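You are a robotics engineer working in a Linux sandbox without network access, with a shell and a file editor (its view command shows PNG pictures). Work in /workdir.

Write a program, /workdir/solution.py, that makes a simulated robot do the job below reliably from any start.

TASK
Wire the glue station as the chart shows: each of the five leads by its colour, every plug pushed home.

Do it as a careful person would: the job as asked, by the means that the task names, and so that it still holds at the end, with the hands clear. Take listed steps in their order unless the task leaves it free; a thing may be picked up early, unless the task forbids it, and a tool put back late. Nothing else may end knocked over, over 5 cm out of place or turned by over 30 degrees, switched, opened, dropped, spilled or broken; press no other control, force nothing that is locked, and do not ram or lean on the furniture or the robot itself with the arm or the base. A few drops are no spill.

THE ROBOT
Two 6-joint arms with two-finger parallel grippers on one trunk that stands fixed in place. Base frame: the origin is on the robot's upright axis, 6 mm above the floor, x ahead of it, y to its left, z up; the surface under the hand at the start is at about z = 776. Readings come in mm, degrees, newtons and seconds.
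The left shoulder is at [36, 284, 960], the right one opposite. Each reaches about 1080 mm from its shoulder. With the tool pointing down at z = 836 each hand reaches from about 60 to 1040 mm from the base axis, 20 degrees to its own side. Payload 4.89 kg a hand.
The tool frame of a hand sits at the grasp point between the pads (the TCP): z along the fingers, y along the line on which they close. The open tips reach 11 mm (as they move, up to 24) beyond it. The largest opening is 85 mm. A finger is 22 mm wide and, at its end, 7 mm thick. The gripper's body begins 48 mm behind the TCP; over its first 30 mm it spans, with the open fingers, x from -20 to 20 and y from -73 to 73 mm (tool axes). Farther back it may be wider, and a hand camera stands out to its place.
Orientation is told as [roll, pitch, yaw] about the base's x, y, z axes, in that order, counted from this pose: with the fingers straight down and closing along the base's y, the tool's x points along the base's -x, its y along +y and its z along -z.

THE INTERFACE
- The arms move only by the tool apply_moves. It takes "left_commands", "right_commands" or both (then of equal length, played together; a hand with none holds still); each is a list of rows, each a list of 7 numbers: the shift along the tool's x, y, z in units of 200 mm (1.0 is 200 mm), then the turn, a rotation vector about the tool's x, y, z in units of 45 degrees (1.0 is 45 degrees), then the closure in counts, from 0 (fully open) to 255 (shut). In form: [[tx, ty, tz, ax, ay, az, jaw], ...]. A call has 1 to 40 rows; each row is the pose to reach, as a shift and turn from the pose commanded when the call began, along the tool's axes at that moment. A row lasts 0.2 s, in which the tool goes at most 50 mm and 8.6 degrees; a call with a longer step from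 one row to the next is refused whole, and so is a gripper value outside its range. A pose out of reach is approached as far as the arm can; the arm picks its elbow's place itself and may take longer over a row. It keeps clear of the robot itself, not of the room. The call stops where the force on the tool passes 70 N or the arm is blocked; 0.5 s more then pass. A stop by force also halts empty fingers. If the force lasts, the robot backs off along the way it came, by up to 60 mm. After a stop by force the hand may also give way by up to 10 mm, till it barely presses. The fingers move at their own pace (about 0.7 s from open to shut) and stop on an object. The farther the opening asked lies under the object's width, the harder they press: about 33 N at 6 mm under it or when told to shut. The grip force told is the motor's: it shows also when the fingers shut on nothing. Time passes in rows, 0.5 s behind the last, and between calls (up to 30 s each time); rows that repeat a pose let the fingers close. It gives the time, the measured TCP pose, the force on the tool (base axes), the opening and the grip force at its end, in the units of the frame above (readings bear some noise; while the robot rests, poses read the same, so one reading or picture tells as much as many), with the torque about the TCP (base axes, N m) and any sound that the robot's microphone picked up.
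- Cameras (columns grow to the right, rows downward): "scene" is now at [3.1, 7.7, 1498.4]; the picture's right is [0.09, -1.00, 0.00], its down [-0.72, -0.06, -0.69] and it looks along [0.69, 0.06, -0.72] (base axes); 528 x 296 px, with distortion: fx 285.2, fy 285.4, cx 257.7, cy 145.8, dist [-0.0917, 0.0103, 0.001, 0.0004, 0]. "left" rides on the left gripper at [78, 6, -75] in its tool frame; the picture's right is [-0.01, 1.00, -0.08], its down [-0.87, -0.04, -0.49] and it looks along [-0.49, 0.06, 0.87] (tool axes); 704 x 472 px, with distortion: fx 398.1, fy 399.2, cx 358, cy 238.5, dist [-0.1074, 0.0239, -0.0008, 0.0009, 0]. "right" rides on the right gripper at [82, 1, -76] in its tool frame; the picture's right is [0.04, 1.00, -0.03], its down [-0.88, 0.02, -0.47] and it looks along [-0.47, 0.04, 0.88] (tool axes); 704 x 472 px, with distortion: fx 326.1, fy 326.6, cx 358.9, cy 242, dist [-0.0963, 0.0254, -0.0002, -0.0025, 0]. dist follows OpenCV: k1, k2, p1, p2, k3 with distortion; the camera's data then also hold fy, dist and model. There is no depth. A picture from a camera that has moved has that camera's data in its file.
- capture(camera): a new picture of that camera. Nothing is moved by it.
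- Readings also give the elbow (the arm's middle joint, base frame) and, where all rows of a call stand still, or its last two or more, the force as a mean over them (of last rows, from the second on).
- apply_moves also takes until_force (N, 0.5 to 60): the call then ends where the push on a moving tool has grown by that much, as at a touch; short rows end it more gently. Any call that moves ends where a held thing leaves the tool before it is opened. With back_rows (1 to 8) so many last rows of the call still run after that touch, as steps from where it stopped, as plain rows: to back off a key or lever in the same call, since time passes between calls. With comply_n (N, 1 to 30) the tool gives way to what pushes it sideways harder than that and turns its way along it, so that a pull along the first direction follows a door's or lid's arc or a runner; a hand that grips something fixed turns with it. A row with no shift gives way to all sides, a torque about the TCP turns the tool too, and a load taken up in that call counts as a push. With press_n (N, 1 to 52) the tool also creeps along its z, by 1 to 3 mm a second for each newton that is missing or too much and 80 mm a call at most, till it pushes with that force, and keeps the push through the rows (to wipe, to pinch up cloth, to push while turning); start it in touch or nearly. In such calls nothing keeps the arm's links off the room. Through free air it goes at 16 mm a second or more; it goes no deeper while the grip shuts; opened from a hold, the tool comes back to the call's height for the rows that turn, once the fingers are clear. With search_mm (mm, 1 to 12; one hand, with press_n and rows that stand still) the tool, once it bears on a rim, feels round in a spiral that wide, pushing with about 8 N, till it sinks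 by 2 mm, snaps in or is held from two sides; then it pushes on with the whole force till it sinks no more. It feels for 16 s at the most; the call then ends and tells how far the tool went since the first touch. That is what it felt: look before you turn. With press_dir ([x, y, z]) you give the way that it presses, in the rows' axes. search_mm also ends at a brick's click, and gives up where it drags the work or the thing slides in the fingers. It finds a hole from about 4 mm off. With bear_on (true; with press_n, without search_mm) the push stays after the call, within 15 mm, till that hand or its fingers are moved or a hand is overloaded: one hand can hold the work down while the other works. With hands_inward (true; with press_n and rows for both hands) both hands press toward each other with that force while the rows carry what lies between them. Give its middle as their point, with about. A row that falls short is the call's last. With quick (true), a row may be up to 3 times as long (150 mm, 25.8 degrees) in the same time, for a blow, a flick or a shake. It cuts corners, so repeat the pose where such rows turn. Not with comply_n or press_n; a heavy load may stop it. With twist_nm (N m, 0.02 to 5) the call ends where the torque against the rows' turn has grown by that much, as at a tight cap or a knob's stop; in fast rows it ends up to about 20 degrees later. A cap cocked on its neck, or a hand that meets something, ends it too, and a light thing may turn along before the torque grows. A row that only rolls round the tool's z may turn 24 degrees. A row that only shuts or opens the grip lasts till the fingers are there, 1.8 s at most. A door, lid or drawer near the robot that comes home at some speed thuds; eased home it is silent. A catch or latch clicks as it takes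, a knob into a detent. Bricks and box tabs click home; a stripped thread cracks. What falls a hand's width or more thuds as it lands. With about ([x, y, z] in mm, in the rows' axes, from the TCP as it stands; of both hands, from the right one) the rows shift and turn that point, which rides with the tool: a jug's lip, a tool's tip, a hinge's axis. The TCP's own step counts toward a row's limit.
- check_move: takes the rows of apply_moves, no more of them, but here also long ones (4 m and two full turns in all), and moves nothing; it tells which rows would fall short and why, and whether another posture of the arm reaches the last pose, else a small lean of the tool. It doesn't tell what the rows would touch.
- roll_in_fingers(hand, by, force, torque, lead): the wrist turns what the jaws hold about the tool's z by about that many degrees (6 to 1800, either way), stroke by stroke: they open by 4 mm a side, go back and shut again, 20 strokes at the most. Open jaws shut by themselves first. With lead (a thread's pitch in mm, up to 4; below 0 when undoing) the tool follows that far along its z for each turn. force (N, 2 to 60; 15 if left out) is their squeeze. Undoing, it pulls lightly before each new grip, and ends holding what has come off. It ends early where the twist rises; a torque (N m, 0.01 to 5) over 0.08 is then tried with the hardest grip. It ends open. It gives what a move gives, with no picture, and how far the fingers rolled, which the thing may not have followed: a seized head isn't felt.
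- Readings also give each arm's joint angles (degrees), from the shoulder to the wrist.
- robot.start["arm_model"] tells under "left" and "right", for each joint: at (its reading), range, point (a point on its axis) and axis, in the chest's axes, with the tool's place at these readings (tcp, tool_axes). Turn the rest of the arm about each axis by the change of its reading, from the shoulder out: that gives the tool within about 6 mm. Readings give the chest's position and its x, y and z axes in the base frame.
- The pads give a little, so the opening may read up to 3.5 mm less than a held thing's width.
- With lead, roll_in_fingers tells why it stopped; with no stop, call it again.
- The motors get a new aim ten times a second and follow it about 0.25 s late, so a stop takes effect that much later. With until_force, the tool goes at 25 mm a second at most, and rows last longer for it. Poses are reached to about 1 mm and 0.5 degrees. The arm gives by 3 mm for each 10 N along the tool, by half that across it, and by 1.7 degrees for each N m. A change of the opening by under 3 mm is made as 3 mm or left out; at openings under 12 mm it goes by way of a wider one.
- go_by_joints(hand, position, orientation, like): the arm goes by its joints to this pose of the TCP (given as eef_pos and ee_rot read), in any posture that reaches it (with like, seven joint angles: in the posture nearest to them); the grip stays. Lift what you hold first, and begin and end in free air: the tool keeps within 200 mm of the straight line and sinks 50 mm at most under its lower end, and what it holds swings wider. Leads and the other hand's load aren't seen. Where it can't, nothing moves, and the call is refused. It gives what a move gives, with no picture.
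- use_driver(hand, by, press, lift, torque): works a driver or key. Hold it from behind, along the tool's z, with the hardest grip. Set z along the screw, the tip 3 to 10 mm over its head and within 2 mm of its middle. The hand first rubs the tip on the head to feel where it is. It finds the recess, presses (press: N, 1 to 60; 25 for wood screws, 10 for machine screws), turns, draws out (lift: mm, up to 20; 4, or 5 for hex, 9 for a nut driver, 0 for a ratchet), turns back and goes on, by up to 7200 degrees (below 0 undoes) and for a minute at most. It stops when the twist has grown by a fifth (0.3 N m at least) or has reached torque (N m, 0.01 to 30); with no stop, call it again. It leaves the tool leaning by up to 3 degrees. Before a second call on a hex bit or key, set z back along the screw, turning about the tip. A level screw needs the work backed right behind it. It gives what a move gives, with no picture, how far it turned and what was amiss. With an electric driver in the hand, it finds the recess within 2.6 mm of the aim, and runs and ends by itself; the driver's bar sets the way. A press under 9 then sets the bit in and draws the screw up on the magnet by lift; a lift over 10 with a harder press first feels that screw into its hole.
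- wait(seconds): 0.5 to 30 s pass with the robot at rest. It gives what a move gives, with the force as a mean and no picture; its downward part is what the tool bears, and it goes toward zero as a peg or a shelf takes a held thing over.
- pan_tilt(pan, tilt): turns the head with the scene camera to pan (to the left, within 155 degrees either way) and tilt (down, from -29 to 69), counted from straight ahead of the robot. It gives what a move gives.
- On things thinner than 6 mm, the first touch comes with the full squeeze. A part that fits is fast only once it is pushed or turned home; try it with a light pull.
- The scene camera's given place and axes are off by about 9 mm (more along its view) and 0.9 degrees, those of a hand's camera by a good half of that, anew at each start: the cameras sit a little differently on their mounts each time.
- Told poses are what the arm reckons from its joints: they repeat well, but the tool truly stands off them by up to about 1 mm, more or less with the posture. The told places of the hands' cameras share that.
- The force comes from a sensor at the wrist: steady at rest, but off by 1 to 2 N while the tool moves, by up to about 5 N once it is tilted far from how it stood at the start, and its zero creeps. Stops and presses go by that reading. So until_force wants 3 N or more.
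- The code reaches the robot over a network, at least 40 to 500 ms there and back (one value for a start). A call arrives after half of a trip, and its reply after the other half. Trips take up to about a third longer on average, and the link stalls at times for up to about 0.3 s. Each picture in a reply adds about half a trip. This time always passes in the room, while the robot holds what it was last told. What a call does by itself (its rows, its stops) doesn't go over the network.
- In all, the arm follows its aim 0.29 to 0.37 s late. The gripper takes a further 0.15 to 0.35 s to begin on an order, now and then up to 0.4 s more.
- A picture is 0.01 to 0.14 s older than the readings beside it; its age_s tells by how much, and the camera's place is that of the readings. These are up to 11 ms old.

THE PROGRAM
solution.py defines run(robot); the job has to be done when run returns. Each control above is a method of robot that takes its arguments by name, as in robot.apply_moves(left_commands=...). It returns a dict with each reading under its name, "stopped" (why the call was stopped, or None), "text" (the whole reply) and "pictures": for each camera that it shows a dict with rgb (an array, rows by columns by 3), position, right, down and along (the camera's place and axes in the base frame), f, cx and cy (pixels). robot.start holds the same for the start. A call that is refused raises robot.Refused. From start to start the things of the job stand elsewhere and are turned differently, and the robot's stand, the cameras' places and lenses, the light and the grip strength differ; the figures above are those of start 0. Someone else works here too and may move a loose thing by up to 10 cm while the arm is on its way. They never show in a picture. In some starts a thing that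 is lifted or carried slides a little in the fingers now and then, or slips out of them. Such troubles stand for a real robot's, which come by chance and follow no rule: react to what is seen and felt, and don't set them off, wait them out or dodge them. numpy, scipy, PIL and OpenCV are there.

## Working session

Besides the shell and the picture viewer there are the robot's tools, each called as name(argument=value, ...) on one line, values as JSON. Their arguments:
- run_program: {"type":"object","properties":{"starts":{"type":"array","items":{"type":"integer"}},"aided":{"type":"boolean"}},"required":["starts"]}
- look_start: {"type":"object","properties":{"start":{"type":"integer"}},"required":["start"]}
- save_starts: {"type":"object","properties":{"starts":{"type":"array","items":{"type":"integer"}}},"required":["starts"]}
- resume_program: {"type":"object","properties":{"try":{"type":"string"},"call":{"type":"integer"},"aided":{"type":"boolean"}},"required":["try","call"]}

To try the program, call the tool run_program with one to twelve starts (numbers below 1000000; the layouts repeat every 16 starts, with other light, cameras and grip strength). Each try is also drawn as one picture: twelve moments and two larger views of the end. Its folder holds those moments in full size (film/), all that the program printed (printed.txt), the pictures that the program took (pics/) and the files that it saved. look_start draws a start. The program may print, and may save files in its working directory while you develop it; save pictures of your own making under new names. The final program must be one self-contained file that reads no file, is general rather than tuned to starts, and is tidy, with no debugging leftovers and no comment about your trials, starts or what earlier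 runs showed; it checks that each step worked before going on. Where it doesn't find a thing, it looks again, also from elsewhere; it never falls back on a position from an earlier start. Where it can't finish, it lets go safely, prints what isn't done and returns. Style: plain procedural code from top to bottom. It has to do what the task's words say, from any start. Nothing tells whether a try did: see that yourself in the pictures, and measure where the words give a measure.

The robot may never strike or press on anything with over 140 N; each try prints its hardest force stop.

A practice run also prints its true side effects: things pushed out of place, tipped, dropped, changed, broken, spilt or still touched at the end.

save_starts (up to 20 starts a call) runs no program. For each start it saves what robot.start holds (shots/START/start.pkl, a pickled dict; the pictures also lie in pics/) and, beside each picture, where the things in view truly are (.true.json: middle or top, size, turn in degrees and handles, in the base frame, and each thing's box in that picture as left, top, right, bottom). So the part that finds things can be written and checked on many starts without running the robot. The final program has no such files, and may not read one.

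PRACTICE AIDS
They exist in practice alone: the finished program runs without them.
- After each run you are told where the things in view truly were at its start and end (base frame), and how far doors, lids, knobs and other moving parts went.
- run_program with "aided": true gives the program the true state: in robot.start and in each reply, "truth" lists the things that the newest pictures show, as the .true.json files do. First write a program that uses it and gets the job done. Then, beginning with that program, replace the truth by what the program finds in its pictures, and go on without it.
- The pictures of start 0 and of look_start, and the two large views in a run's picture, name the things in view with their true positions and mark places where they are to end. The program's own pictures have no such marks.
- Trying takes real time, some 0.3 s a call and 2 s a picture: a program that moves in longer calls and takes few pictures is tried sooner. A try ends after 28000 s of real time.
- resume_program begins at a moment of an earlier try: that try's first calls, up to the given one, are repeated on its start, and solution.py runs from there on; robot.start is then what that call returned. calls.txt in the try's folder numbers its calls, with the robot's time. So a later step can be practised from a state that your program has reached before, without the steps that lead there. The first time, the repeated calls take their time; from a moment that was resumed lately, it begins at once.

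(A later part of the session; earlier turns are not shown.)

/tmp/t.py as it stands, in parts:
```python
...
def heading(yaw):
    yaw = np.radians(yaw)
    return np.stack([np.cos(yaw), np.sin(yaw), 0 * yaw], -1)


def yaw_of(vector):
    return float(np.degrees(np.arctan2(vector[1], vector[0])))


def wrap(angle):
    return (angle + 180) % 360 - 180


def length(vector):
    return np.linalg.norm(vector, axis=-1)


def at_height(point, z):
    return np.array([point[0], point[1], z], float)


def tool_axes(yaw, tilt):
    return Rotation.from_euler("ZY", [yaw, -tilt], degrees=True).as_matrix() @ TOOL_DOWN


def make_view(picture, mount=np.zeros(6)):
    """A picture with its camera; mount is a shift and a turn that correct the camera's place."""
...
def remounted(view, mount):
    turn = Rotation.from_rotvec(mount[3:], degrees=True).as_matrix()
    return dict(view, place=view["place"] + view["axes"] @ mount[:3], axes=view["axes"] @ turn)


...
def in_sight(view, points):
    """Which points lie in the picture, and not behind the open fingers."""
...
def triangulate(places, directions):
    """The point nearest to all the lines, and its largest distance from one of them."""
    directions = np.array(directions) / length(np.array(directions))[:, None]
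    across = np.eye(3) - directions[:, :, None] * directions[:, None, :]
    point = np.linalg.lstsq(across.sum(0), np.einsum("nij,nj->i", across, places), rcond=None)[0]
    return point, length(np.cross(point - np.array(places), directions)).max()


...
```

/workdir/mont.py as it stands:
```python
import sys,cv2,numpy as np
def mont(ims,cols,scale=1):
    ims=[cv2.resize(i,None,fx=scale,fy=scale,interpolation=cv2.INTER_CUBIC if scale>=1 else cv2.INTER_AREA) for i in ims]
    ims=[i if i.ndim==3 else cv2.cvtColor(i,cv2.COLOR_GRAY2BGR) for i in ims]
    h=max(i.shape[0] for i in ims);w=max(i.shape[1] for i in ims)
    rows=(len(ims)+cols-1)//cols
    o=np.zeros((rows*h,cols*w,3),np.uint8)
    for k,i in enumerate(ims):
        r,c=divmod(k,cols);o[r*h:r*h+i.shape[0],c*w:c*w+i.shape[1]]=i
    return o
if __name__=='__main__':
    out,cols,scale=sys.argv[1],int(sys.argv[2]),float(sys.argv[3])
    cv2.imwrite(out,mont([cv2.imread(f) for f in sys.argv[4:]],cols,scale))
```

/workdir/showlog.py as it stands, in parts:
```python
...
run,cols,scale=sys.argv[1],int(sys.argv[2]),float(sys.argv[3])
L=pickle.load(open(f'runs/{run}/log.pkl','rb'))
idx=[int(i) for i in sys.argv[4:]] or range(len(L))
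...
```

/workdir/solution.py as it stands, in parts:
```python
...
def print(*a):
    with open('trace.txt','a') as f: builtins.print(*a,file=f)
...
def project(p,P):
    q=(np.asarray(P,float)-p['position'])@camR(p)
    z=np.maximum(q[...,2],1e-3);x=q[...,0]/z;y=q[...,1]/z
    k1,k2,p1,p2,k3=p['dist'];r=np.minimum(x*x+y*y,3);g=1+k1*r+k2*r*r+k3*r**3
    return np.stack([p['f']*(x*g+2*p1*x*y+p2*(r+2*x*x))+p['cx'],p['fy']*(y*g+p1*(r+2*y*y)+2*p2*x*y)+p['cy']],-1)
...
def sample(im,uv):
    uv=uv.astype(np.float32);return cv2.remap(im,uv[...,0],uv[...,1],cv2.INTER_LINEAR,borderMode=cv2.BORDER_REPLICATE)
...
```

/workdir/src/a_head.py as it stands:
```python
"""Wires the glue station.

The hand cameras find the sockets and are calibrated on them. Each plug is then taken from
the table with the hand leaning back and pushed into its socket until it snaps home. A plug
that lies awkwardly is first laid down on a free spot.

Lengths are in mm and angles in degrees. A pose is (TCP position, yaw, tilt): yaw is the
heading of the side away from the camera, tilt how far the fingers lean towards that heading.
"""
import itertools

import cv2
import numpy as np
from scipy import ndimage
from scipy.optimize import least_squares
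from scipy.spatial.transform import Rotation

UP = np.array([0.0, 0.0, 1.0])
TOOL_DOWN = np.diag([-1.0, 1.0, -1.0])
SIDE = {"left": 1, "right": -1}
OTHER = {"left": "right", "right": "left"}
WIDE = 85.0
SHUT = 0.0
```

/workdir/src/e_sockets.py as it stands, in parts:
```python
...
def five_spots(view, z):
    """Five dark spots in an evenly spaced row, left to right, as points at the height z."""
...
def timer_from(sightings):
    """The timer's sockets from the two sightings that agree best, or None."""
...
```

```bash
cd /workdir; cat > src/c_arm.py <<'E'

# ---------------------------------------------------------------- what the arms can reach

def arm_chain(arm, angles):
    """The joints' points and axes and the tool's place and axes at these joint angles."""
    turns = Rotation.from_rotvec(arm["axis"] * (angles - arm["at"])[:, None], degrees=True).as_matrix()
    turn, shift, points, axes = np.eye(3), np.zeros(3), [], []
    for point, axis, own in zip(arm["point"], arm["axis"], turns):
        points.append(turn @ point + shift)
        axes.append(turn @ axis)
        turn, shift = turn @ own, shift + turn @ (point - own @ point)
    return np.array(points), np.array(axes), turn @ arm["tcp"] + shift, turn @ arm["tool_axes"].T


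def arm_points(job, hand, pose):
    """Where the joints stand at this pose; None if the arm cannot take it with some reserve."""
    position, yaw, tilt = pose
    arm = job["arms"][hand]
    chest, goal = np.array(job["now"]["chest position"]), tool_axes(yaw, tilt)
    angles = arm["at"].copy()
    angles[-1] += (yaw - yaw_of(-arm["tool_axes"][0])) * arm["axis"][-1, 2]
    for _ in range(16):
        points, axes, tcp, tool = arm_chain(arm, angles)
        miss = np.r_[(position - chest - tcp) / 400, Rotation.from_matrix(goal @ tool.T).as_rotvec()]
        if length(miss) < 0.002:
            free = np.minimum(angles - arm["range"][:, 0], arm["range"][:, 1] - angles)
            fine = (free >= [5, 5, -1, 12, 5, 5, 7]).all() and 25 < abs(angles[5]) < 155
            return points + chest if fine else None
        jacobian = np.c_[np.cross(axes, tcp - points) / 400, axes].T
        step = np.degrees(jacobian.T @ np.linalg.solve(jacobian @ jacobian.T + 1e-4 * np.eye(6), miss))
        angles += step * min(1, 25 / abs(step).max())
    return None


def hand_outline(pose, opening):
    """Points on the outside of the fingers, the gripper's body and the camera."""
    half = opening / 2
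    slabs = [(-11, 11, half + 7, 24), (-8, 8, half + 14, 18), (-14, 14, half + 24, -25),
             (-19, 19, min(half + 38, 73), -45), (-19, 19, min(half + 52, 73), -65),
             (-58, 40, 25, -70), (-45, 45, 45, -100), (62, 102, 24, -62), (-45, 45, 45, -240)]
    local = [(x, side * y, z) for *ends, y, z in slabs for x in ends for side in (-1, 1)]
    return pose[0] + np.array(local) @ tool_axes(*pose[1:]).T


def room_for(job, hand, pose, opening):
    """Whether the hand reaches this pose and stays clear of the devices and the bench's ends."""
    outline = hand_outline(pose, opening)
    if (row_clearance(job, outline) < 3).any():
        return False
    points = arm_points(job, hand, pose)
    if points is None:
        return False
    along = (np.r_[outline, points[4:]] - job["middle"]) @ heading(job["yaw"] + 90)
    return abs(along).max() < 680


def row_clearance(job, points):
    """How far the points stand in front of the devices, or above the low ones."""
    across, along = heading(job["yaw"]), heading(job["yaw"] + 90)
    sockets = np.array(list(job["sockets"].values()))
    nearest = abs((points @ along)[..., None] - sockets @ along).argmin(-1)
    before = (sockets[nearest] - points) @ across
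    tall = (points - job["middle"]) @ along < -150
    above = points[..., 2] - job["middle"][2] - np.where(tall, 230, 65)
    return np.minimum(np.maximum(before, above), before + 90)

E
cat > src/d_move.py <<'E'

# ---------------------------------------------------------------- moving

def call(job, control, **arguments):
    """Uses one of the robot's controls and keeps its readings."""
    reply = getattr(job["robot"], control)(**arguments)
    job["now"].update(reply)
    job["sounds"].append(str(reply.get("heard", "")))
    return reply


def tool_now(job, hand):
    turn = Rotation.from_euler("xyz", job["now"][hand + "_ee_rot"], degrees=True)
    return np.array(job["now"][hand + "_eef_pos"], float), turn.as_matrix() @ TOOL_DOWN


def pose_now(job, hand):
    position, axes = tool_now(job, hand)
    yaw = job["aim"][hand][1] + wrap(yaw_of(axes[:, 1]) - 90 - job["aim"][hand][1])
    return position, yaw, float(np.degrees(np.arcsin(axes[:, 2] @ heading(yaw))))


def shifted(pose, shift):
    return (pose[0] + shift, *pose[1:])


def move(job, hand, poses, opening=None, step=45.0, rest=0, **options):
    """Goes through the poses in straight lines, by step mm a row; tells why it stopped short."""
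    if opening is not None:
        job["jaw"][hand] = float(np.interp(opening, [0, 13.2, 52.4, 85], [255, 215, 100, 0]))
    track = [np.hstack(job["aim"][hand])]
    for pose in poses:
        change = np.hstack(pose) - track[-1]
        count = int(max(length(change[:3]) / step, length(change[3:]) / 8)) + 1
        track += list(np.linspace(track[-1], np.hstack(pose), count + 1)[1:])
    track += [track[-1]] * rest
    for first in range(0, len(track) - 1, 40):
        origin, axes = track[first][:3], tool_axes(*track[first][3:])
        axes = Rotation.from_rotvec(job["lean"][hand] * heading(track[first][3])).as_matrix() @ axes
        rows = [np.r_[(point[:3] - origin) @ axes / 200,
                      Rotation.from_matrix(axes.T @ tool_axes(*point[3:])).as_rotvec(degrees=True) / 45,
                      job["jaw"][hand]].tolist() for point in track[first + 1:first + 41]]
        stopped = call(job, "apply_moves", **{hand + "_commands": rows}, **options)["stopped"]
        job["lean"][hand] = 0.0
        if stopped:
            break
    # Rows count from the commanded pose. After a stop that is about the measured one.
    job["aim"][hand] = (track[-1][:3], *track[-1][3:])
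    trust = 1.0 if stopped else 0.4
    aim = track[-1] + trust * (np.hstack(pose_now(job, hand)) - track[-1])
    job["aim"][hand] = (aim[:3], *aim[3:])
    job["lean"][hand] = trust * np.arcsin(tool_now(job, hand)[1][2, 1])
    return stopped


def look(job, hand):
    view = make_view(call(job, "capture", camera=hand)["pictures"][hand], job["mount"][hand])
    view["tool"] = tool_now(job, hand)
    return view


def looking_pose(job, hand, target, yaw, tilt, distance):
    """The pose from which the camera sees the target this far away, clear of the fingers."""
    place = job["camera"][hand]
    sight = np.array([11, 0, 85]) - place
    return target - tool_axes(yaw, tilt) @ (place + sight * distance / length(sight)), yaw, tilt


def outward_yaw(job, hand, point):
    return yaw_of(point - job["arms"][hand]["point"][0])


def park(job, hand):
    """Raises the open hand and draws it back to its own side."""
    rest = (np.array([380.0, SIDE[hand] * 340, 1120]), SIDE[hand] * -30.0, 12.0)
    now = job["aim"][hand]
    if length(now[0] - rest[0]) > 10:
        move(job, hand, [shifted(now, UP * np.clip(rest[0][2] - now[0][2] - 200, 0, 100)), rest], WIDE)

E
cat >> src/e_sockets.py <<'E'

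def ring_scores(view, middle, yaw, width, height):
    """Points of an upright face around middle, how much each looks like a socket, and its radius."""
    u, z = np.meshgrid(np.arange(-width - 11, width + 11.1, 0.5), np.arange(-height - 11, height + 11.1, 0.5))
    points = middle + u[..., None] * heading(yaw + 90) + z[..., None] * UP
    face = cv2.GaussianBlur(np.log(sample(view["grey"], project(view, points)) + 10), (0, 0), 0.8)
    dz, du = np.gradient(face)
    unit = in_sight(view, points) / (np.hypot(du, dz) + 0.02)
    x, y = np.meshgrid(np.arange(-11, 11.1, 0.5), np.arange(-11, 11.1, 0.5))
    reach, radii, scores = np.hypot(x, y) + 1e-6, np.arange(6.5, 10.1, 0.5), []
    for radius in radii:
        ring = np.exp(-((reach - radius) / 0.4) ** 2)
        scores.append(sum(cv2.matchTemplate(np.float32(slope * unit), np.float32(ring * way / reach / ring.sum()),
                                            cv2.TM_CCORR) for slope, way in ((du, x), (dz, y))))
    return points[22:-22, 22:-22], np.max(scores, 0), radii[np.argmax(scores, 0)]


def socket_pixel(view, guess, yaw):
    """The pixel of the socket's middle near guess, fitted to its rim; None if it does not show."""
    sight = guess - view["place"]
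    if length(sight) > 420 or sight @ heading(yaw) < 0.4 * length(sight):
        return None
    angle = np.linspace(0, 2 * np.pi, 64, endpoint=False)
    spokes = np.outer(np.cos(angle), heading(yaw + 90)) + np.outer(np.sin(angle), UP)
    if not in_sight(view, guess + 12 * spokes).all():
        return None
    points, scores, radii = ring_scores(view, guess, yaw, 10, 10)
    best = np.unravel_index(scores.argmax(), scores.shape)
    if scores[best] < 0.55:
        return None
    middle, radius = points[best], radii[best]
    shape = np.c_[np.cos(angle), np.sin(angle), np.ones(64), np.cos(2 * angle), np.sin(2 * angle)]
    for _ in range(2):
        reach = radius + np.arange(-1.3, 1.31, 0.1)
        profile = sample(view["grey"], project(view, middle + spokes[:, None] * reach[:, None]))
        rise = np.maximum(np.gradient(cv2.GaussianBlur(profile, (7, 1), 1.5), axis=1), 1e-3) ** 3
        rim, weight = rise @ reach / rise.sum(1), np.ones(64)
        for _ in range(5):
            fit = np.linalg.lstsq(shape * weight[:, None], rim * weight, rcond=None)[0]
            weight = 1 / (1 + ((rim - shape @ fit) / 0.2) ** 2)
        middle, radius = middle + fit[0] * spokes[0] + fit[1] * UP, fit[2]
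    return project(view, middle)


def adjust(views, marks, sockets):
    """Fits the camera's mount and the sockets to the marks: (view number, socket, pixel)."""
    names = [name for name in sockets if sum(mark[1] == name for mark in marks) > 1]

    def misfit(values):
        moved = [remounted(view, values[:6]) for view in views]
        places = dict(zip(names, values[6:].reshape(-1, 3)))
        errors = [(project(moved[number], places[name]) - pixel) / 0.5
                  for number, name, pixel in marks if name in places]
        return np.concatenate(errors + [values[:3] / 8, values[3:6] / 0.8])

    fit = least_squares(misfit, np.concatenate([np.zeros(6)] + [sockets[name] for name in names]))
    fit = least_squares(misfit, fit.x, loss="cauchy", f_scale=2)
    return fit.x[:6], dict(zip(names, fit.x[6:].reshape(-1, 3)))


def measure_sockets(views, mount, sockets, yaw):
    """Refines the mount and the sockets on the rims that show in the views."""
    for _ in range(2):
        marks = [(number, name, socket_pixel(remounted(view, mount), place, yaw))
                 for number, view in enumerate(views) for name, place in sockets.items()]
        mount, sockets = adjust(views, [mark for mark in marks if mark[2] is not None], sockets)
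    return mount, sockets


def lone_sockets(views, middle, yaw):
    """Sockets that several views show on the faces around middle, each with its face's colour."""
    hits = []
    for view in views:
        points, scores, _ = ring_scores(view, middle, yaw, 250, 22)
        peaks = (scores == ndimage.maximum_filter(scores, 61)) & (scores > 0.55)
        hits += [(view, point) for point in points[peaks]]
    found = []
    for _, point in hits:
        near = [(view, other) for view, other in hits if length(other - point) < 35]
        if len(near) < 2 or any(length(place - point) < 50 for place, _ in found):
            continue
        place, miss = triangulate([view["place"] for view, _ in near],
                                  [other - view["place"] for view, other in near])
        if miss < 5:
            beside = place + np.outer([-19, -16, -13, 13, 16, 19], heading(yaw + 90))[None]
            colours = [sample(view["rgb"], project(view, beside))[0] for view, _ in near]
            found.append((place, np.median(np.concatenate(colours), 0)))
    return found


def name_sockets(found, names):
    """Tells the lone sockets apart by the colours of their devices."""
    def unlikeness(order):
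        return sum(length(colour / colour.sum() - DEVICE_TINT[name]) for name, (_, colour) in zip(names, order))

    order = min(itertools.permutations(found, len(names)), key=unlikeness, default=())
    return {name: place for name, (place, _) in zip(names, order)}

E
cat >> src/a_head.py <<'E'
# The glue timer's sockets from left to right, and the devices on either side of it.
TIMER = ["COUNT", "POWER", "TABLE", "LAMP", "VALVE"]
DEVICES = {"left": ["power supply", "toy counter"], "right": ["glue valve", "turntable", "curing lamp"]}
DEVICE_TINT = {"power supply": (0.33, 0.33, 0.34), "toy counter": (0.50, 0.41, 0.09),
               "glue valve": (0.62, 0.18, 0.20), "turntable": (0.17, 0.29, 0.54),
               "curing lamp": (0.22, 0.52, 0.26)}

# The station's wiring chart.
WIRING = {"black": ("power supply", "POWER"), "yellow": ("toy counter", "COUNT"),
          "red": ("VALVE", "glue valve"), "blue": ("TABLE", "turntable"),
          "green": ("LAMP", "curing lamp")}

E
cat > src/g_survey.py <<'E'

# ---------------------------------------------------------------- surveying the station

def note_timer(job, points):
    job["middle"], job["yaw"] = np.mean(points, 0), yaw_of(points[0] - points[-1]) - 90
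    job["sockets"].update(zip(TIMER, points))


def find_timer(job):
    """Looks over the bench from high up until two views agree on the timer's five sockets."""
    sightings = []
    for x, y, yaw in ((430, 230, 20), (400, 300, 35), (480, 160, 5), (450, 170, 35), (450, 300, 5)):
        for hand, side in SIDE.items():
            move(job, hand, [(np.array([x, side * y, 1100.0]), -side * yaw, 22.0)], WIDE, rest=1)
            view = look(job, hand)
            spots = five_spots(view, 790)
            if spots is not None:
                sightings.append((view["place"], spots))
        points = timer_from(sightings)
        if points is not None:
            note_timer(job, points)
            return True
    return False


def view_row(job, hand, along, yaw, tilt, distance):
    """Looks at a place in the row of sockets, from farther off if need be; gives a list of views."""
    target = job["middle"] + SIDE[hand] * along * heading(job["yaw"] + 90)
    for more in (0, 40, 80, 120):
        pose = looking_pose(job, hand, target, job["yaw"] + SIDE[hand] * yaw, tilt, distance + more)
        if room_for(job, hand, shifted(pose, 12 * heading(job["yaw"])), WIDE):
            move(job, hand, [pose], WIDE, rest=2)
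            return [look(job, hand)]
    return []


def survey_side(job, hand):
    """Calibrates one hand's camera and measures the timer and the devices on that side."""
    park(job, OTHER[hand])
    job["mount"][hand] = np.zeros(6)
    views, marks = [], []
    for shot in ((0, -10, 35, 290), (0, -35, 30, 260), (0, 10, 40, 260), (0, -20, 40, 300), (0, 0, 25, 300)):
        for view in view_row(job, hand, *shot) if len(marks) < 15 else []:
            spots = five_spots(view, job["middle"][2])
            if spots is not None and length(spots[2] - job["middle"]) < 70:
                marks += [(len(views), name, pixel) for name, pixel in zip(TIMER, project(view, spots))]
                views.append(view)
    if len(views) < 2:
        return False
    mount, sockets = adjust(views, marks, job["sockets"])
    note_timer(job, [sockets[name] for name in TIMER])
    for shot in ((40, 0, 35, 170), (150, -35, 30, 190), (150, -10, 10, 190), (170, 25, 35, 190),
                 (240, 0, 35, 150), (320, -20, 10, 210), (330, 0, 45, 240), (390, 0, 35, 160),
                 (360, 35, 30, 200)):
        views += view_row(job, hand, *shot)
    mount, sockets = measure_sockets(views, mount, sockets, job["yaw"])
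    side = job["middle"] + SIDE[hand] * 390 * heading(job["yaw"] + 90)
    found = lone_sockets([remounted(view, mount) for view in views], side, job["yaw"])
    sockets.update(name_sockets(found, DEVICES[hand]))
    mount, sockets = measure_sockets(views, mount, sockets, job["yaw"])
    if any(name not in sockets for name in TIMER + DEVICES[hand]):
        return False
    job["mount"][hand], job["measured"][hand] = mount, sockets
    job["sockets"].update(sockets)
    note_timer(job, [sockets[name] for name in TIMER])
    return True

E
cat > src/y_job.py <<'E'

# ---------------------------------------------------------------- the job

def new_job(robot):
    """Everything that is known about the robot and the station."""
    job = {"robot": robot, "now": dict(robot.start), "sounds": [], "sockets": {}, "measured": {},
           "arms": {}, "aim": {}, "lean": {}, "jaw": {}, "mount": {}, "camera": {}}
    for hand in SIDE:
        job["arms"][hand] = {key: np.array(value, float) for key, value in robot.start["arm_model"][hand].items()}
        job["aim"][hand] = (None, 0.0, 0.0)
        job["aim"][hand] = pose_now(job, hand)
        job["lean"][hand], job["jaw"][hand], job["mount"][hand] = 0.0, 0.0, np.zeros(6)
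        position, axes = tool_now(job, hand)
        job["camera"][hand] = (np.array(robot.start["pictures"][hand]["position"]) - position) @ axes
    return job

E
cat > dev/wrap.py <<'E'


# ======== dev logging
import pickle as _pk, time as _tm, builtins as _bi, traceback as _tb
np.set_printoptions(precision=1, suppress=True, linewidth=200)
_LOG = []
_T0 = _tm.time()
_JOB = {}
def dbg(*a):
    with open('trace.txt', 'a') as f: _bi.print(*a, file=f)
_call0 = call
_N = [0]
def call(job, control, **kw):
    _JOB['job'] = job
    r = _call0(job, control, **kw); _N[0] += 1
    if control == 'capture':
        c = kw['camera']; p = dict(r['pictures'][c])
        p['png'] = cv2.imencode('.png', np.asarray(p.pop('rgb')))[1]
        st = _pk.dumps({k: v for k, v in job.items() if k not in ('robot', 'now')} | {'now': {k: v for k, v in job['now'].items() if k != 'pictures'}})
        _LOG.append(dict(cam=c, pic=p, tag=_tb.extract_stack()[-3].name, call=_N[0], job=st, truth=r.get('truth')))
        dbg(f'  #{_N[0]} pic {len(_LOG)-1} {c} {_LOG[-1]["tag"]}')
    elif control == 'apply_moves':
        h = 'left' if 'left_commands' in kw else 'right'
        dbg(f"  #{_N[0]} t={r['time_s']:.0f}/{_tm.time()-_T0:.0f} {_tb.extract_stack()[-3].name} {h} n={len(kw[h+'_commands'])}", r[h+'_eef_pos'], r[h+'_ee_rot'], 'F', r[h+'_contact_force'], 'op', r[h+'_opening'], ('HEARD ' + str(r['heard'])) if r.get('heard') else '', (r['stopped'] or '')[:75])
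    return r
def _short(x):
    if isinstance(x, dict): return '{..}' if 'rgb' in x or 'robot' in x or 'points' in x else '{' + ', '.join(f'{k}:{_short(v)}' for k, v in x.items()) + '}'
    if isinstance(x, (list, tuple)): return '(' + ', '.join(_short(v) for v in x[:12]) + ')'
    if isinstance(x, np.ndarray): return str(x) if x.size < 16 else f'<{x.shape}>'
    if isinstance(x, (float, np.floating)): return f'{x:.2f}'
    return str(x)
def _traced(name):
    f = globals()[name]
    def g(*a, **k):
        r = f(*a, **k); dbg(name, _short(a[1:]), '->', _short(r)); return r
    globals()[name] = g
for _n in '''find_timer survey_side name_sockets measure_sockets feel_table overview inspect_plug choose_grip take plug_in lay_down free_spot seated push'''.split():
    if _n in globals(): _traced(_n)
_run0 = run
def run(robot):
    try:
        _run0(robot)
    except Exception:
        dbg(_tb.format_exc()); raise
    finally:
        job = _JOB.get('job', {})
        _pk.dump(_LOG, open('log.pkl', 'wb'))
        _pk.dump({k: v for k, v in job.items() if k not in ('robot', 'now')}, open('job.pkl', 'wb'))
E
cat > build.sh <<'E'
#!/bin/bash
# build.sh final | dev | dev main.py
cd /workdir
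cat src/[a-y]_*.py > lib.py
if [ "$1" = final ]; then cat lib.py src/z_run.py > solution.py
else cat lib.py ${2:-src/z_run.py} dev/wrap.py > solution.py; fi
python -c "import solution" && wc -l solution.py
E
chmod +x build.sh
cat > dev/m1.py <<'E'

def run(robot):
    job = new_job(robot)
    if find_timer(job):
        for hand in SIDE:
            if survey_side(job, hand):
                z = job['middle'][2]-41
                for u, v, t, d in ((0,200,5,450),(100,80,5,230),(100,280,0,230)):
                    p = at_height(job['middle'] - v*heading(job['yaw']) + SIDE[hand]*u*heading(job['yaw']+90), z)
                    for tt in (t,t+10,t+20):
                        pose = looking_pose(job, hand, p, job['yaw'], tt, d)
                        if room_for(job, hand, pose, WIDE):
                            move(job, hand, [pose], rest=1); look(job, hand); break
E
bash build.sh dev dev/m1.py; python - <<'E'
from lib import *
import pickle,types,time
job=new_job(types.SimpleNamespace(start=pickle.load(open('shots/0/start.pkl','rb'))))
t=time.time();print(arm_points(job,'right',(np.array([559,-60,880.]),90,40)),time.time()-t)
for tilt in (0,15,30,40):
    print(tilt,[max(x for x in range(600,1200,5) if arm_points(job,'left',(np.array([x,y,770.]),0,tilt)) is not None) for y in (400,200,0,-100,-200)])
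E
```

```text
554 solution.py
[[  59.9        -420.          960.        ]
 [  40.94446803 -283.33274786  960.        ]
 [  40.94446803 -283.33274786  960.        ]
 [ 224.352751   -390.15280421 1350.79274213]
 [ 478.0164425  -355.01531095 1053.97189013]
 [ 460.52493134 -229.19410046 1053.96663938]
 [ 558.94832065 -151.22674283  988.83371698]] 0.0023250579833984375
0 [975, 950, 875, 815, 735]
15 [1035, 1010, 935, 875, 795]
30 [1085, 1060, 985, 925, 845]
40 [1110, 1080, 1005, 945, 865]
```

run_program(starts=[0,2,10], aided=true)

```text
start 0: the program ran to its end; ended at 80 s after 66 calls; force stops 0; side effects: none; picture: runs/007_start0/film.png
truly, at the start (base frame, mm): black lead middle [601.0, 361.0, 779.0]; black plug middle [627.0, 226.0, 783.0], turned -30.0 degrees; black plug middle [694.0, 217.0, 782.0], turned 70.0 degrees; yellow lead middle [779.0, -284.0, 779.0]; yellow plug middle [750.0, -138.0, 782.0], turned 44.0 degrees; yellow plug middle [787.0, -118.0, 782.0], turned 26.0 degrees; red lead middle [604.0, 164.0, 779.0]; red plug middle [638.0, -11.0, 782.0], turned 7.0 degrees; red plug middle [700.0, 28.0, 782.0], turned -19.0 degrees; blue lead middle [615.0, -285.0, 779.0]; blue plug middle [610.0, -107.0, 782.0], turned -156.0 degrees; blue plug middle [644.0, -133.0, 782.0], turned -60.0 degrees; green lead middle [520.0, -127.0, 779.0]; green plug middle [498.0, 34.0, 782.0], turned 152.0 degrees; green plug middle [537.0, 24.0, 782.0], turned -32.0 degrees; bench cleaner bottle trigger middle [1002.0, -412.0, 966.0], turned to -0.0 degrees (shut 0.0, open 20.0)
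truly, at the end (base frame, mm): black lead middle [601.0, 361.0, 779.0]; black plug middle [627.0, 226.0, 783.0], turned -30.0 degrees; black plug middle [694.0, 217.0, 782.0], turned 70.0 degrees; yellow lead middle [779.0, -284.0, 779.0]; yellow plug middle [750.0, -138.0, 782.0], turned 44.0 degrees; yellow plug middle [787.0, -118.0, 782.0], turned 26.0 degrees; red lead middle [604.0, 164.0, 779.0]; red plug middle [638.0, -11.0, 782.0], turned 7.0 degrees; red plug middle [700.0, 28.0, 782.0], turned -19.0 degrees; blue lead middle [615.0, -285.0, 779.0]; blue plug middle [610.0, -107.0, 782.0], turned -156.0 degrees; blue plug middle [644.0, -133.0, 782.0], turned -60.0 degrees; green lead middle [520.0, -127.0, 779.0]; green plug middle [498.0, 34.0, 782.0], turned 152.0 degrees; green plug middle [537.0, 24.0, 782.0], turned -32.0 degrees
truly, parts that move: bench cleaner bottle trigger turns from 0 (shut) to 20 (open) degrees: -0 at the start, -0 to -0 on the way, -0 at the end

start 2: the program ran to its end; ended at 76 s after 64 calls; force stops 0; side effects: none; picture: runs/007_start2/film.png
truly, at the start (base frame, mm): black lead middle [579.0, 205.0, 706.0]; black plug middle [547.0, 73.0, 710.0], turned -126.0 degrees; black plug middle [659.0, 67.0, 710.0], turned -154.0 degrees; yellow lead middle [748.0, -393.0, 707.0]; yellow plug middle [727.0, -258.0, 710.0], turned 52.0 degrees; yellow plug middle [761.0, -241.0, 710.0], turned 26.0 degrees; red lead middle [721.0, 14.0, 706.0]; red plug middle [709.0, -141.0, 710.0], turned 15.0 degrees; red plug middle [769.0, -137.0, 710.0], turned -42.0 degrees; blue lead middle [692.0, -299.0, 706.0]; blue plug middle [639.0, -149.0, 710.0], turned -96.0 degrees; blue plug middle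 [676.0, -140.0, 710.0], turned -66.0 degrees; green lead middle [483.0, -480.0, 706.0]; green plug middle [470.0, -335.0, 710.0], turned -48.0 degrees; green plug middle [553.0, -346.0, 710.0], turned 14.0 degrees
truly, at the end (base frame, mm): black lead middle [579.0, 205.0, 706.0]; black plug middle [547.0, 73.0, 710.0], turned -126.0 degrees; black plug middle [659.0, 67.0, 710.0], turned -154.0 degrees; yellow lead middle [748.0, -393.0, 707.0]; yellow plug middle [761.0, -241.0, 710.0], turned 26.0 degrees; red lead middle [721.0, 14.0, 706.0]; red plug middle [709.0, -141.0, 710.0], turned 15.0 degrees; red plug middle [769.0, -137.0, 710.0], turned -42.0 degrees; blue lead middle [692.0, -299.0, 706.0]; blue plug middle [639.0, -149.0, 710.0], turned -96.0 degrees; blue plug middle [676.0, -140.0, 710.0], turned -66.0 degrees; green lead middle [483.0, -480.0, 706.0]; green plug middle [470.0, -335.0, 710.0], turned -48.0 degrees; green plug middle [553.0, -346.0, 710.0], turned 14.0 degrees

start 10: the program ran to its end; ended at 55 s after 32 calls; force stops 2, the hardest at 91 N; side effects: none; picture: runs/007_start10/film.png
truly, at the start (base frame, mm): black lead middle [669.0, 23.0, 699.0]; black plug middle [615.0, -125.0, 702.0], turned 62.0 degrees; black plug middle [683.0, -106.0, 702.0], turned -161.0 degrees; yellow lead middle [850.0, -238.0, 699.0]; yellow plug middle [763.0, -111.0, 702.0], turned 69.0 degrees; yellow plug middle [870.0, -108.0, 702.0], turned -136.0 degrees; red lead middle [811.0, 97.0, 699.0]; red plug middle [838.0, -64.0, 702.0], turned 61.0 degrees; red plug middle [873.0, -27.0, 702.0], turned -18.0 degrees; blue lead middle [750.0, -305.0, 699.0]; blue plug middle [719.0, -155.0, 702.0],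 turned -136.0 degrees; blue plug middle [757.0, -152.0, 702.0], turned -26.0 degrees; green lead middle [598.0, -506.0, 699.0]; green plug middle [626.0, -374.0, 702.0], turned -55.0 degrees; green plug middle [675.0, -389.0, 702.0], turned -169.0 degrees
truly, at the end (base frame, mm): black lead middle [669.0, 23.0, 699.0]; black plug middle [615.0, -125.0, 702.0], turned 62.0 degrees; black plug middle [683.0, -106.0, 702.0], turned -161.0 degrees; yellow lead middle [850.0, -238.0, 699.0]; yellow plug middle [763.0, -111.0, 702.0], turned 69.0 degrees; yellow plug middle [870.0, -108.0, 702.0], turned -136.0 degrees; red lead middle [811.0, 97.0, 699.0]; red plug middle [838.0, -64.0, 702.0], turned 61.0 degrees; red plug middle [873.0, -27.0, 702.0], turned -18.0 degrees; blue lead middle [750.0, -305.0, 699.0]; blue plug middle [719.0, -155.0, 702.0], turned -136.0 degrees; blue plug middle [757.0, -152.0, 702.0], turned -26.0 degrees; green lead middle [598.0, -506.0, 699.0]; green plug middle [626.0, -374.0, 702.0], turned -55.0 degrees; green plug middle [675.0, -389.0, 702.0], turned -169.0 degrees; wiring chart middle [1128.0, -49.0, 849.0], turned -95.0 degrees
```

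```bash
cd /workdir; for d in runs/007*; do echo $d; grep -v '^  #' $d/trace.txt | cut -c1-420; tail -2 $d/trace.txt | cut -c1-100; grep -c view_row $d/trace.txt; done
```

```text
runs/007_start0
find_timer () -> True
measure_sockets ([ 1.5  1.9 10.2 -0.3  0.3  0.2], {COUNT:[830.9  83.8 814.7], POWER:[827.4  38.6 814.9], TABLE:[823.   -6.3 815. ], LAMP:[819.2 -50.8 815.1], VALVE:[818.3 -97.1 813.6]}, -3.99) -> ([ 1.7  3.8 12.4 -0.2  0.1 -0.2], {COUNT:[829.1  81.7 817.1], POWER:[826.   37.3 817.1], TABLE:[822.9  -7.1 817.1], LAMP:[819.8 -51.4 817.2], VALVE:[816.7 -95.7 817.2]})
name_sockets ((power supply, toy counter)) -> {power supply:[849.9 378.2 816.7], toy counter:[838.7 219.7 817. ]}
measure_sockets ([ 1.7  3.8 12.4 -0.2  0.1 -0.2], {COUNT:[829.1  81.7 817.1], POWER:[826.   37.3 817.1], TABLE:[822.9  -7.1 817.1], LAMP:[819.8 -51.4 817.2], VALVE:[816.7 -95.7 817.2], power supply:[849.9 378.2 816.7], toy counter:[838.7 219.7 817. ]}, -3.99) -> ([ 1.6  3.7 12.5 -0.2  0.1 -0.2], {COUNT:[829.2  81.7 816.9], POWER:[826.   37.3 816.9], TABLE:[823.   -7.1 816.9], LAMP:[819.8 -51.4 817. ], VALVE:[816.7 -9
survey_side (left) -> True
measure_sockets ([-5.3 -0.5 -1.5 -0.7  0.  -0.3], {COUNT:[829.   83.1 815.8], POWER:[826.6  38.3 815.9], TABLE:[822.4  -6.7 816.6], LAMP:[819.3 -51.2 816.6], VALVE:[817.  -95.9 816.6]}, -3.86) -> ([-5.7 -1.   0.3 -0.8  0.1 -0.1], {COUNT:[828.8  82.3 817. ], POWER:[825.7  37.9 816.9], TABLE:[822.8  -6.4 816.9], LAMP:[819.7 -50.7 816.9], VALVE:[816.7 -95.  816.9]})
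name_sockets ((glue valve, turntable, curing lamp)) -> {glue valve:[ 808.1 -222.6  816.7], turntable:[ 799.8 -344.   816.7], curing lamp:[ 791.3 -465.   816.6]}
measure_sockets ([-5.7 -1.   0.3 -0.8  0.1 -0.1], {COUNT:[828.8  82.3 817. ], POWER:[825.7  37.9 816.9], TABLE:[822.8  -6.4 816.9], LAMP:[819.7 -50.7 816.9], VALVE:[816.7 -95.  816.9], glue valve:[ 808.1 -222.6  816.7], turntable:[ 799.8 -344.   816.7], curing lamp:[ 791.3 -465.   816.6]}, -3.86) -> ([-5.3 -1.2  0.  -0.9  0.1 -0.1], {COUNT:[828.8  82.4 816.8], POWER:[825.7  38.  816.8], TABLE:[822.7  -6.3 816.7], LAM
survey_side (right) -> True
  #65 t=80/72 run right n=6 [526.1, -85.9, 909.6] [-0.1, -0.3, -4.0] F [-0.3, -0.8, -0.1] op 85.2  
  #66 pic 31 right run
48
runs/007_start10
find_timer () -> True
measure_sockets ([169.2   2.9  12.6   6.3 -35.9  37.9], {COUNT:[907.6 -57.8 704.1], POWER:[874.7 -81.3 696.8], TABLE:[ 841.3 -103.7  689.8], LAMP:[ 808.7 -126.3  682.7], VALVE:[ 777.7 -150.5  674.2]}, -54.48) -> ([180.  -13.3 -23.2   4.  -33.3  36.6], {COUNT:[906.5 -44.2 704.2], POWER:[872.4 -75.4 691.2], TABLE:[ 838.3 -103.7  680.3], LAMP:[ 804.6 -131.8  669.4], VALVE:[ 775.1 -165.6  652.8]})
name_sockets ((power supply, toy counter)) -> {power supply:[980.  352.4 872.6], toy counter:[956.7 -39.3 675.5]}
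measure_sockets ([180.  -13.3 -23.2   4.  -33.3  36.6], {COUNT:[906.5 -44.2 704.2], POWER:[872.4 -75.4 691.2], TABLE:[ 838.3 -103.7  680.3], LAMP:[ 804.6 -131.8  669.4], VALVE:[ 775.1 -165.6  652.8], power supply:[980.  352.4 872.6], toy counter:[956.7 -39.3 675.5]}, -54.48) -> ([179.   -9.9 -27.5   3.7 -33.2  35.7], {COUNT:[905.2 -45.6 710. ], POWER:[871.1 -77.3 697.5], TABLE:[ 837.  -105.7  687.2], LAMP:[ 803.2 -13
survey_side (left) -> False
survey_side (right) -> False
  #32 pic 14 right view_row
survey_side (right) -> False
26
runs/007_start2
find_timer () -> True
measure_sockets ([-8.1  6.3 -6.1 -0.3  0.5  0. ], {COUNT:[798.4 -82.3 744.4], POWER:[ 795.6 -124.4  743.9], TABLE:[ 788.9 -166.7  745.7], LAMP:[ 787.3 -208.6  744.3], VALVE:[ 785.8 -252.2  742.3]}, -4.26) -> ([-5.   6.1 -4.5  0.   0.   0.3], {COUNT:[798.9 -81.9 742.7], POWER:[ 794.5 -123.7  742.7], TABLE:[ 789.8 -165.5  742.9], LAMP:[ 785.4 -207.2  742.9], VALVE:[ 781.  -248.9  742.9]})
name_sockets ((power supply, toy counter)) -> {power supply:[826.7 181.3 742.8], toy counter:[811.7  38.8 742.7]}
measure_sockets ([-5.   6.1 -4.5  0.   0.   0.3], {COUNT:[798.9 -81.9 742.7], POWER:[ 794.5 -123.7  742.7], TABLE:[ 789.8 -165.5  742.9], LAMP:[ 785.4 -207.2  742.9], VALVE:[ 781.  -248.9  742.9], power supply:[826.7 181.3 742.8], toy counter:[811.7  38.8 742.7]}, -4.26) -> ([-5.1  5.9 -4.6 -0.   0.   0.3], {COUNT:[798.7 -82.1 742.7], POWER:[ 794.2 -124.   742.7], TABLE:[ 789.7 -165.8  742.8], LAMP:[ 785.3 -207.5  74
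survey_side (left) -> True
measure_sockets ([ 0.1 -3.3 -6.4  0.  -0.3 -0.1], {COUNT:[800.7 -82.9 734.1], POWER:[ 794.9 -126.1  734.7], TABLE:[ 789.4 -168.8  734.8], LAMP:[ 784.6 -211.8  734.7], VALVE:[ 779.9 -254.3  733.7]}, -6.90) -> ([ 0.1  4.8 -2.8  0.2  0.2 -0.6], {COUNT:[798.6 -82.5 742.5], POWER:[ 794.2 -124.2  742.5], TABLE:[ 789.8 -166.   742.4], LAMP:[ 785.4 -207.7  742.4], VALVE:[ 781.1 -249.5  742.3]})
name_sockets ((glue valve, turntable, curing lamp)) -> {}
measure_sockets ([ 0.1  4.8 -2.8  0.2  0.2 -0.6], {COUNT:[798.6 -82.5 742.5], POWER:[ 794.2 -124.2  742.5], TABLE:[ 789.8 -166.   742.4], LAMP:[ 785.4 -207.7  742.4], VALVE:[ 781.1 -249.5  742.3]}, -6.90) -> ([ 0.1  4.8 -2.8  0.2  0.2 -0.6], {COUNT:[798.6 -82.5 742.5], POWER:[ 794.2 -124.2  742.5], TABLE:[ 789.8 -166.   742.4], LAMP:[ 785.4 -207.7  742.4], VALVE:[ 781.1 -249.5  742.3]})
survey_side (right) -> False
measure_sockets ([ 0.1  4.8 -2.8  0.2  0.2 -0.6], {COUNT:[798.6 -82.5 742.5], POWER:[ 794.2 -124.2  
survey_side (right) -> False
52
```

```bash
cd /workdir
cat > dt.py <<'E'
import sys,pickle,cv2,numpy as np,glob
from mont import mont
from lib import *
np.set_printoptions(precision=1,suppress=True,linewidth=200)
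def load(run): return pickle.load(open(f'runs/{run}/log.pkl','rb'))
def endjob(run): return pickle.load(open(f'runs/{run}/job.pkl','rb'))
def vj(e):
    job=pickle.loads(e['job']);p=dict(e['pic']);p['rgb']=cv2.imdecode(p['png'],1)
    if e['cam']=='scene': return make_view(p),job
    v=make_view(p,job['mount'][e['cam']]);v['tool']=tool_now(job,e['cam']);return v,job
def bgr(v): return np.ascontiguousarray(v['rgb'][:,:,::-1].astype(np.uint8))
def lab(im,t,flip=True):
    im=np.ascontiguousarray(im[::-1,::-1] if flip else im);cv2.putText(im,str(t),(5,im.shape[0]-8),0,0.7,(255,0,255),2);return im
if __name__=='__main__':
    cols,scale=int(sys.argv[1]),float(sys.argv[2]);ims=[]
    for a in sys.argv[3:]:
        if '_' in a: L=load(a);continue
        e=L[int(a)];ims.append(lab(bgr(vj(e)[0]),f"{a} {e['cam']} {e['tag']}",e['cam']!='scene'))
    cv2.imwrite('v/a.png',mont(ims,cols,scale))
E
grep '^  #' runs/007_start10/trace.txt | head -16 | cut -c1-150; python - <<'E'
from dt import *
ims=[]
for run,idx in (('007_start10',[2,3,4]),('007_start2',[19,22,24,25,26,27])):
    L=load(run)
    for i in idx:
        v,job=vj(L[i]);im=bgr(v);s=five_spots(v,job['middle'][2])
        if s is not None:
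            for p in project(v,s): cv2.circle(im,tuple(int(x) for x in p),9,(0,255,0),2)
        ims.append(lab(im,i))
cv2.imwrite('v/a.png',mont(ims,3,.75))
E
```

```text
  #1 t=2/1 find_timer left n=7 [429.9, 229.9, 1099.7] [-0.1, -22.0, -19.8] F [-0.4, -0.3, 0.1] op 85.2  
  #2 pic 0 left find_timer
  #3 t=5/4 find_timer right n=5 [429.5, -229.8, 1100.2] [-0.1, -21.9, 19.9] F [1.0, -0.4, -0.6] op 85.2  
  #4 pic 1 right find_timer
  #5 t=7/6 park right n=4 [380.3, -340.4, 1120.0] [0.2, -12.4, 30.2] F [0.6, -0.3, 0.4] op 85.2  
  #6 t=11/8 view_row left n=14 [752.6, -94.1, 885.4] [0.0, -35.1, -12.7] F [-0.1, 0.2, 0.4] op 85.2  
  #7 pic 2 left view_row
  #8 t=14/10 view_row left n=6 [807.1, -61.6, 879.0] [0.1, -29.8, -37.7] F [-0.2, -0.3, 0.7] op 85.2  
  #9 pic 3 left view_row
  #10 t=17/13 view_row left n=8 [765.9, -138.7, 859.8] [-0.1, -40.3, 7.2] F [0.4, 0.0, 1.0] op 85.2  
  #11 pic 4 left view_row
  #12 t=21/16 view_row left n=10 [833.5, -24.1, 784.4] [-0.2, -35.2, -54.1] F [-0.7, -0.4, 0.1] op 85.2  
  #13 pic 5 left view_row
  #14 t=23/18 view_row left n=6 [933.6, 20.0, 778.8] [0.7, -35.1, -29.7] F [-5.3, -0.4, 9.2] op 84.7  
  #15 pic 6 left view_row
  #16 t=26/21 view_row left n=6 [990.1, 51.8, 774.4] [-4.2, -34.9, -51.9] F [-2.9, -1.8, 1.9] op 85.2  stopped in row 6 (left hand): the force on the 
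```

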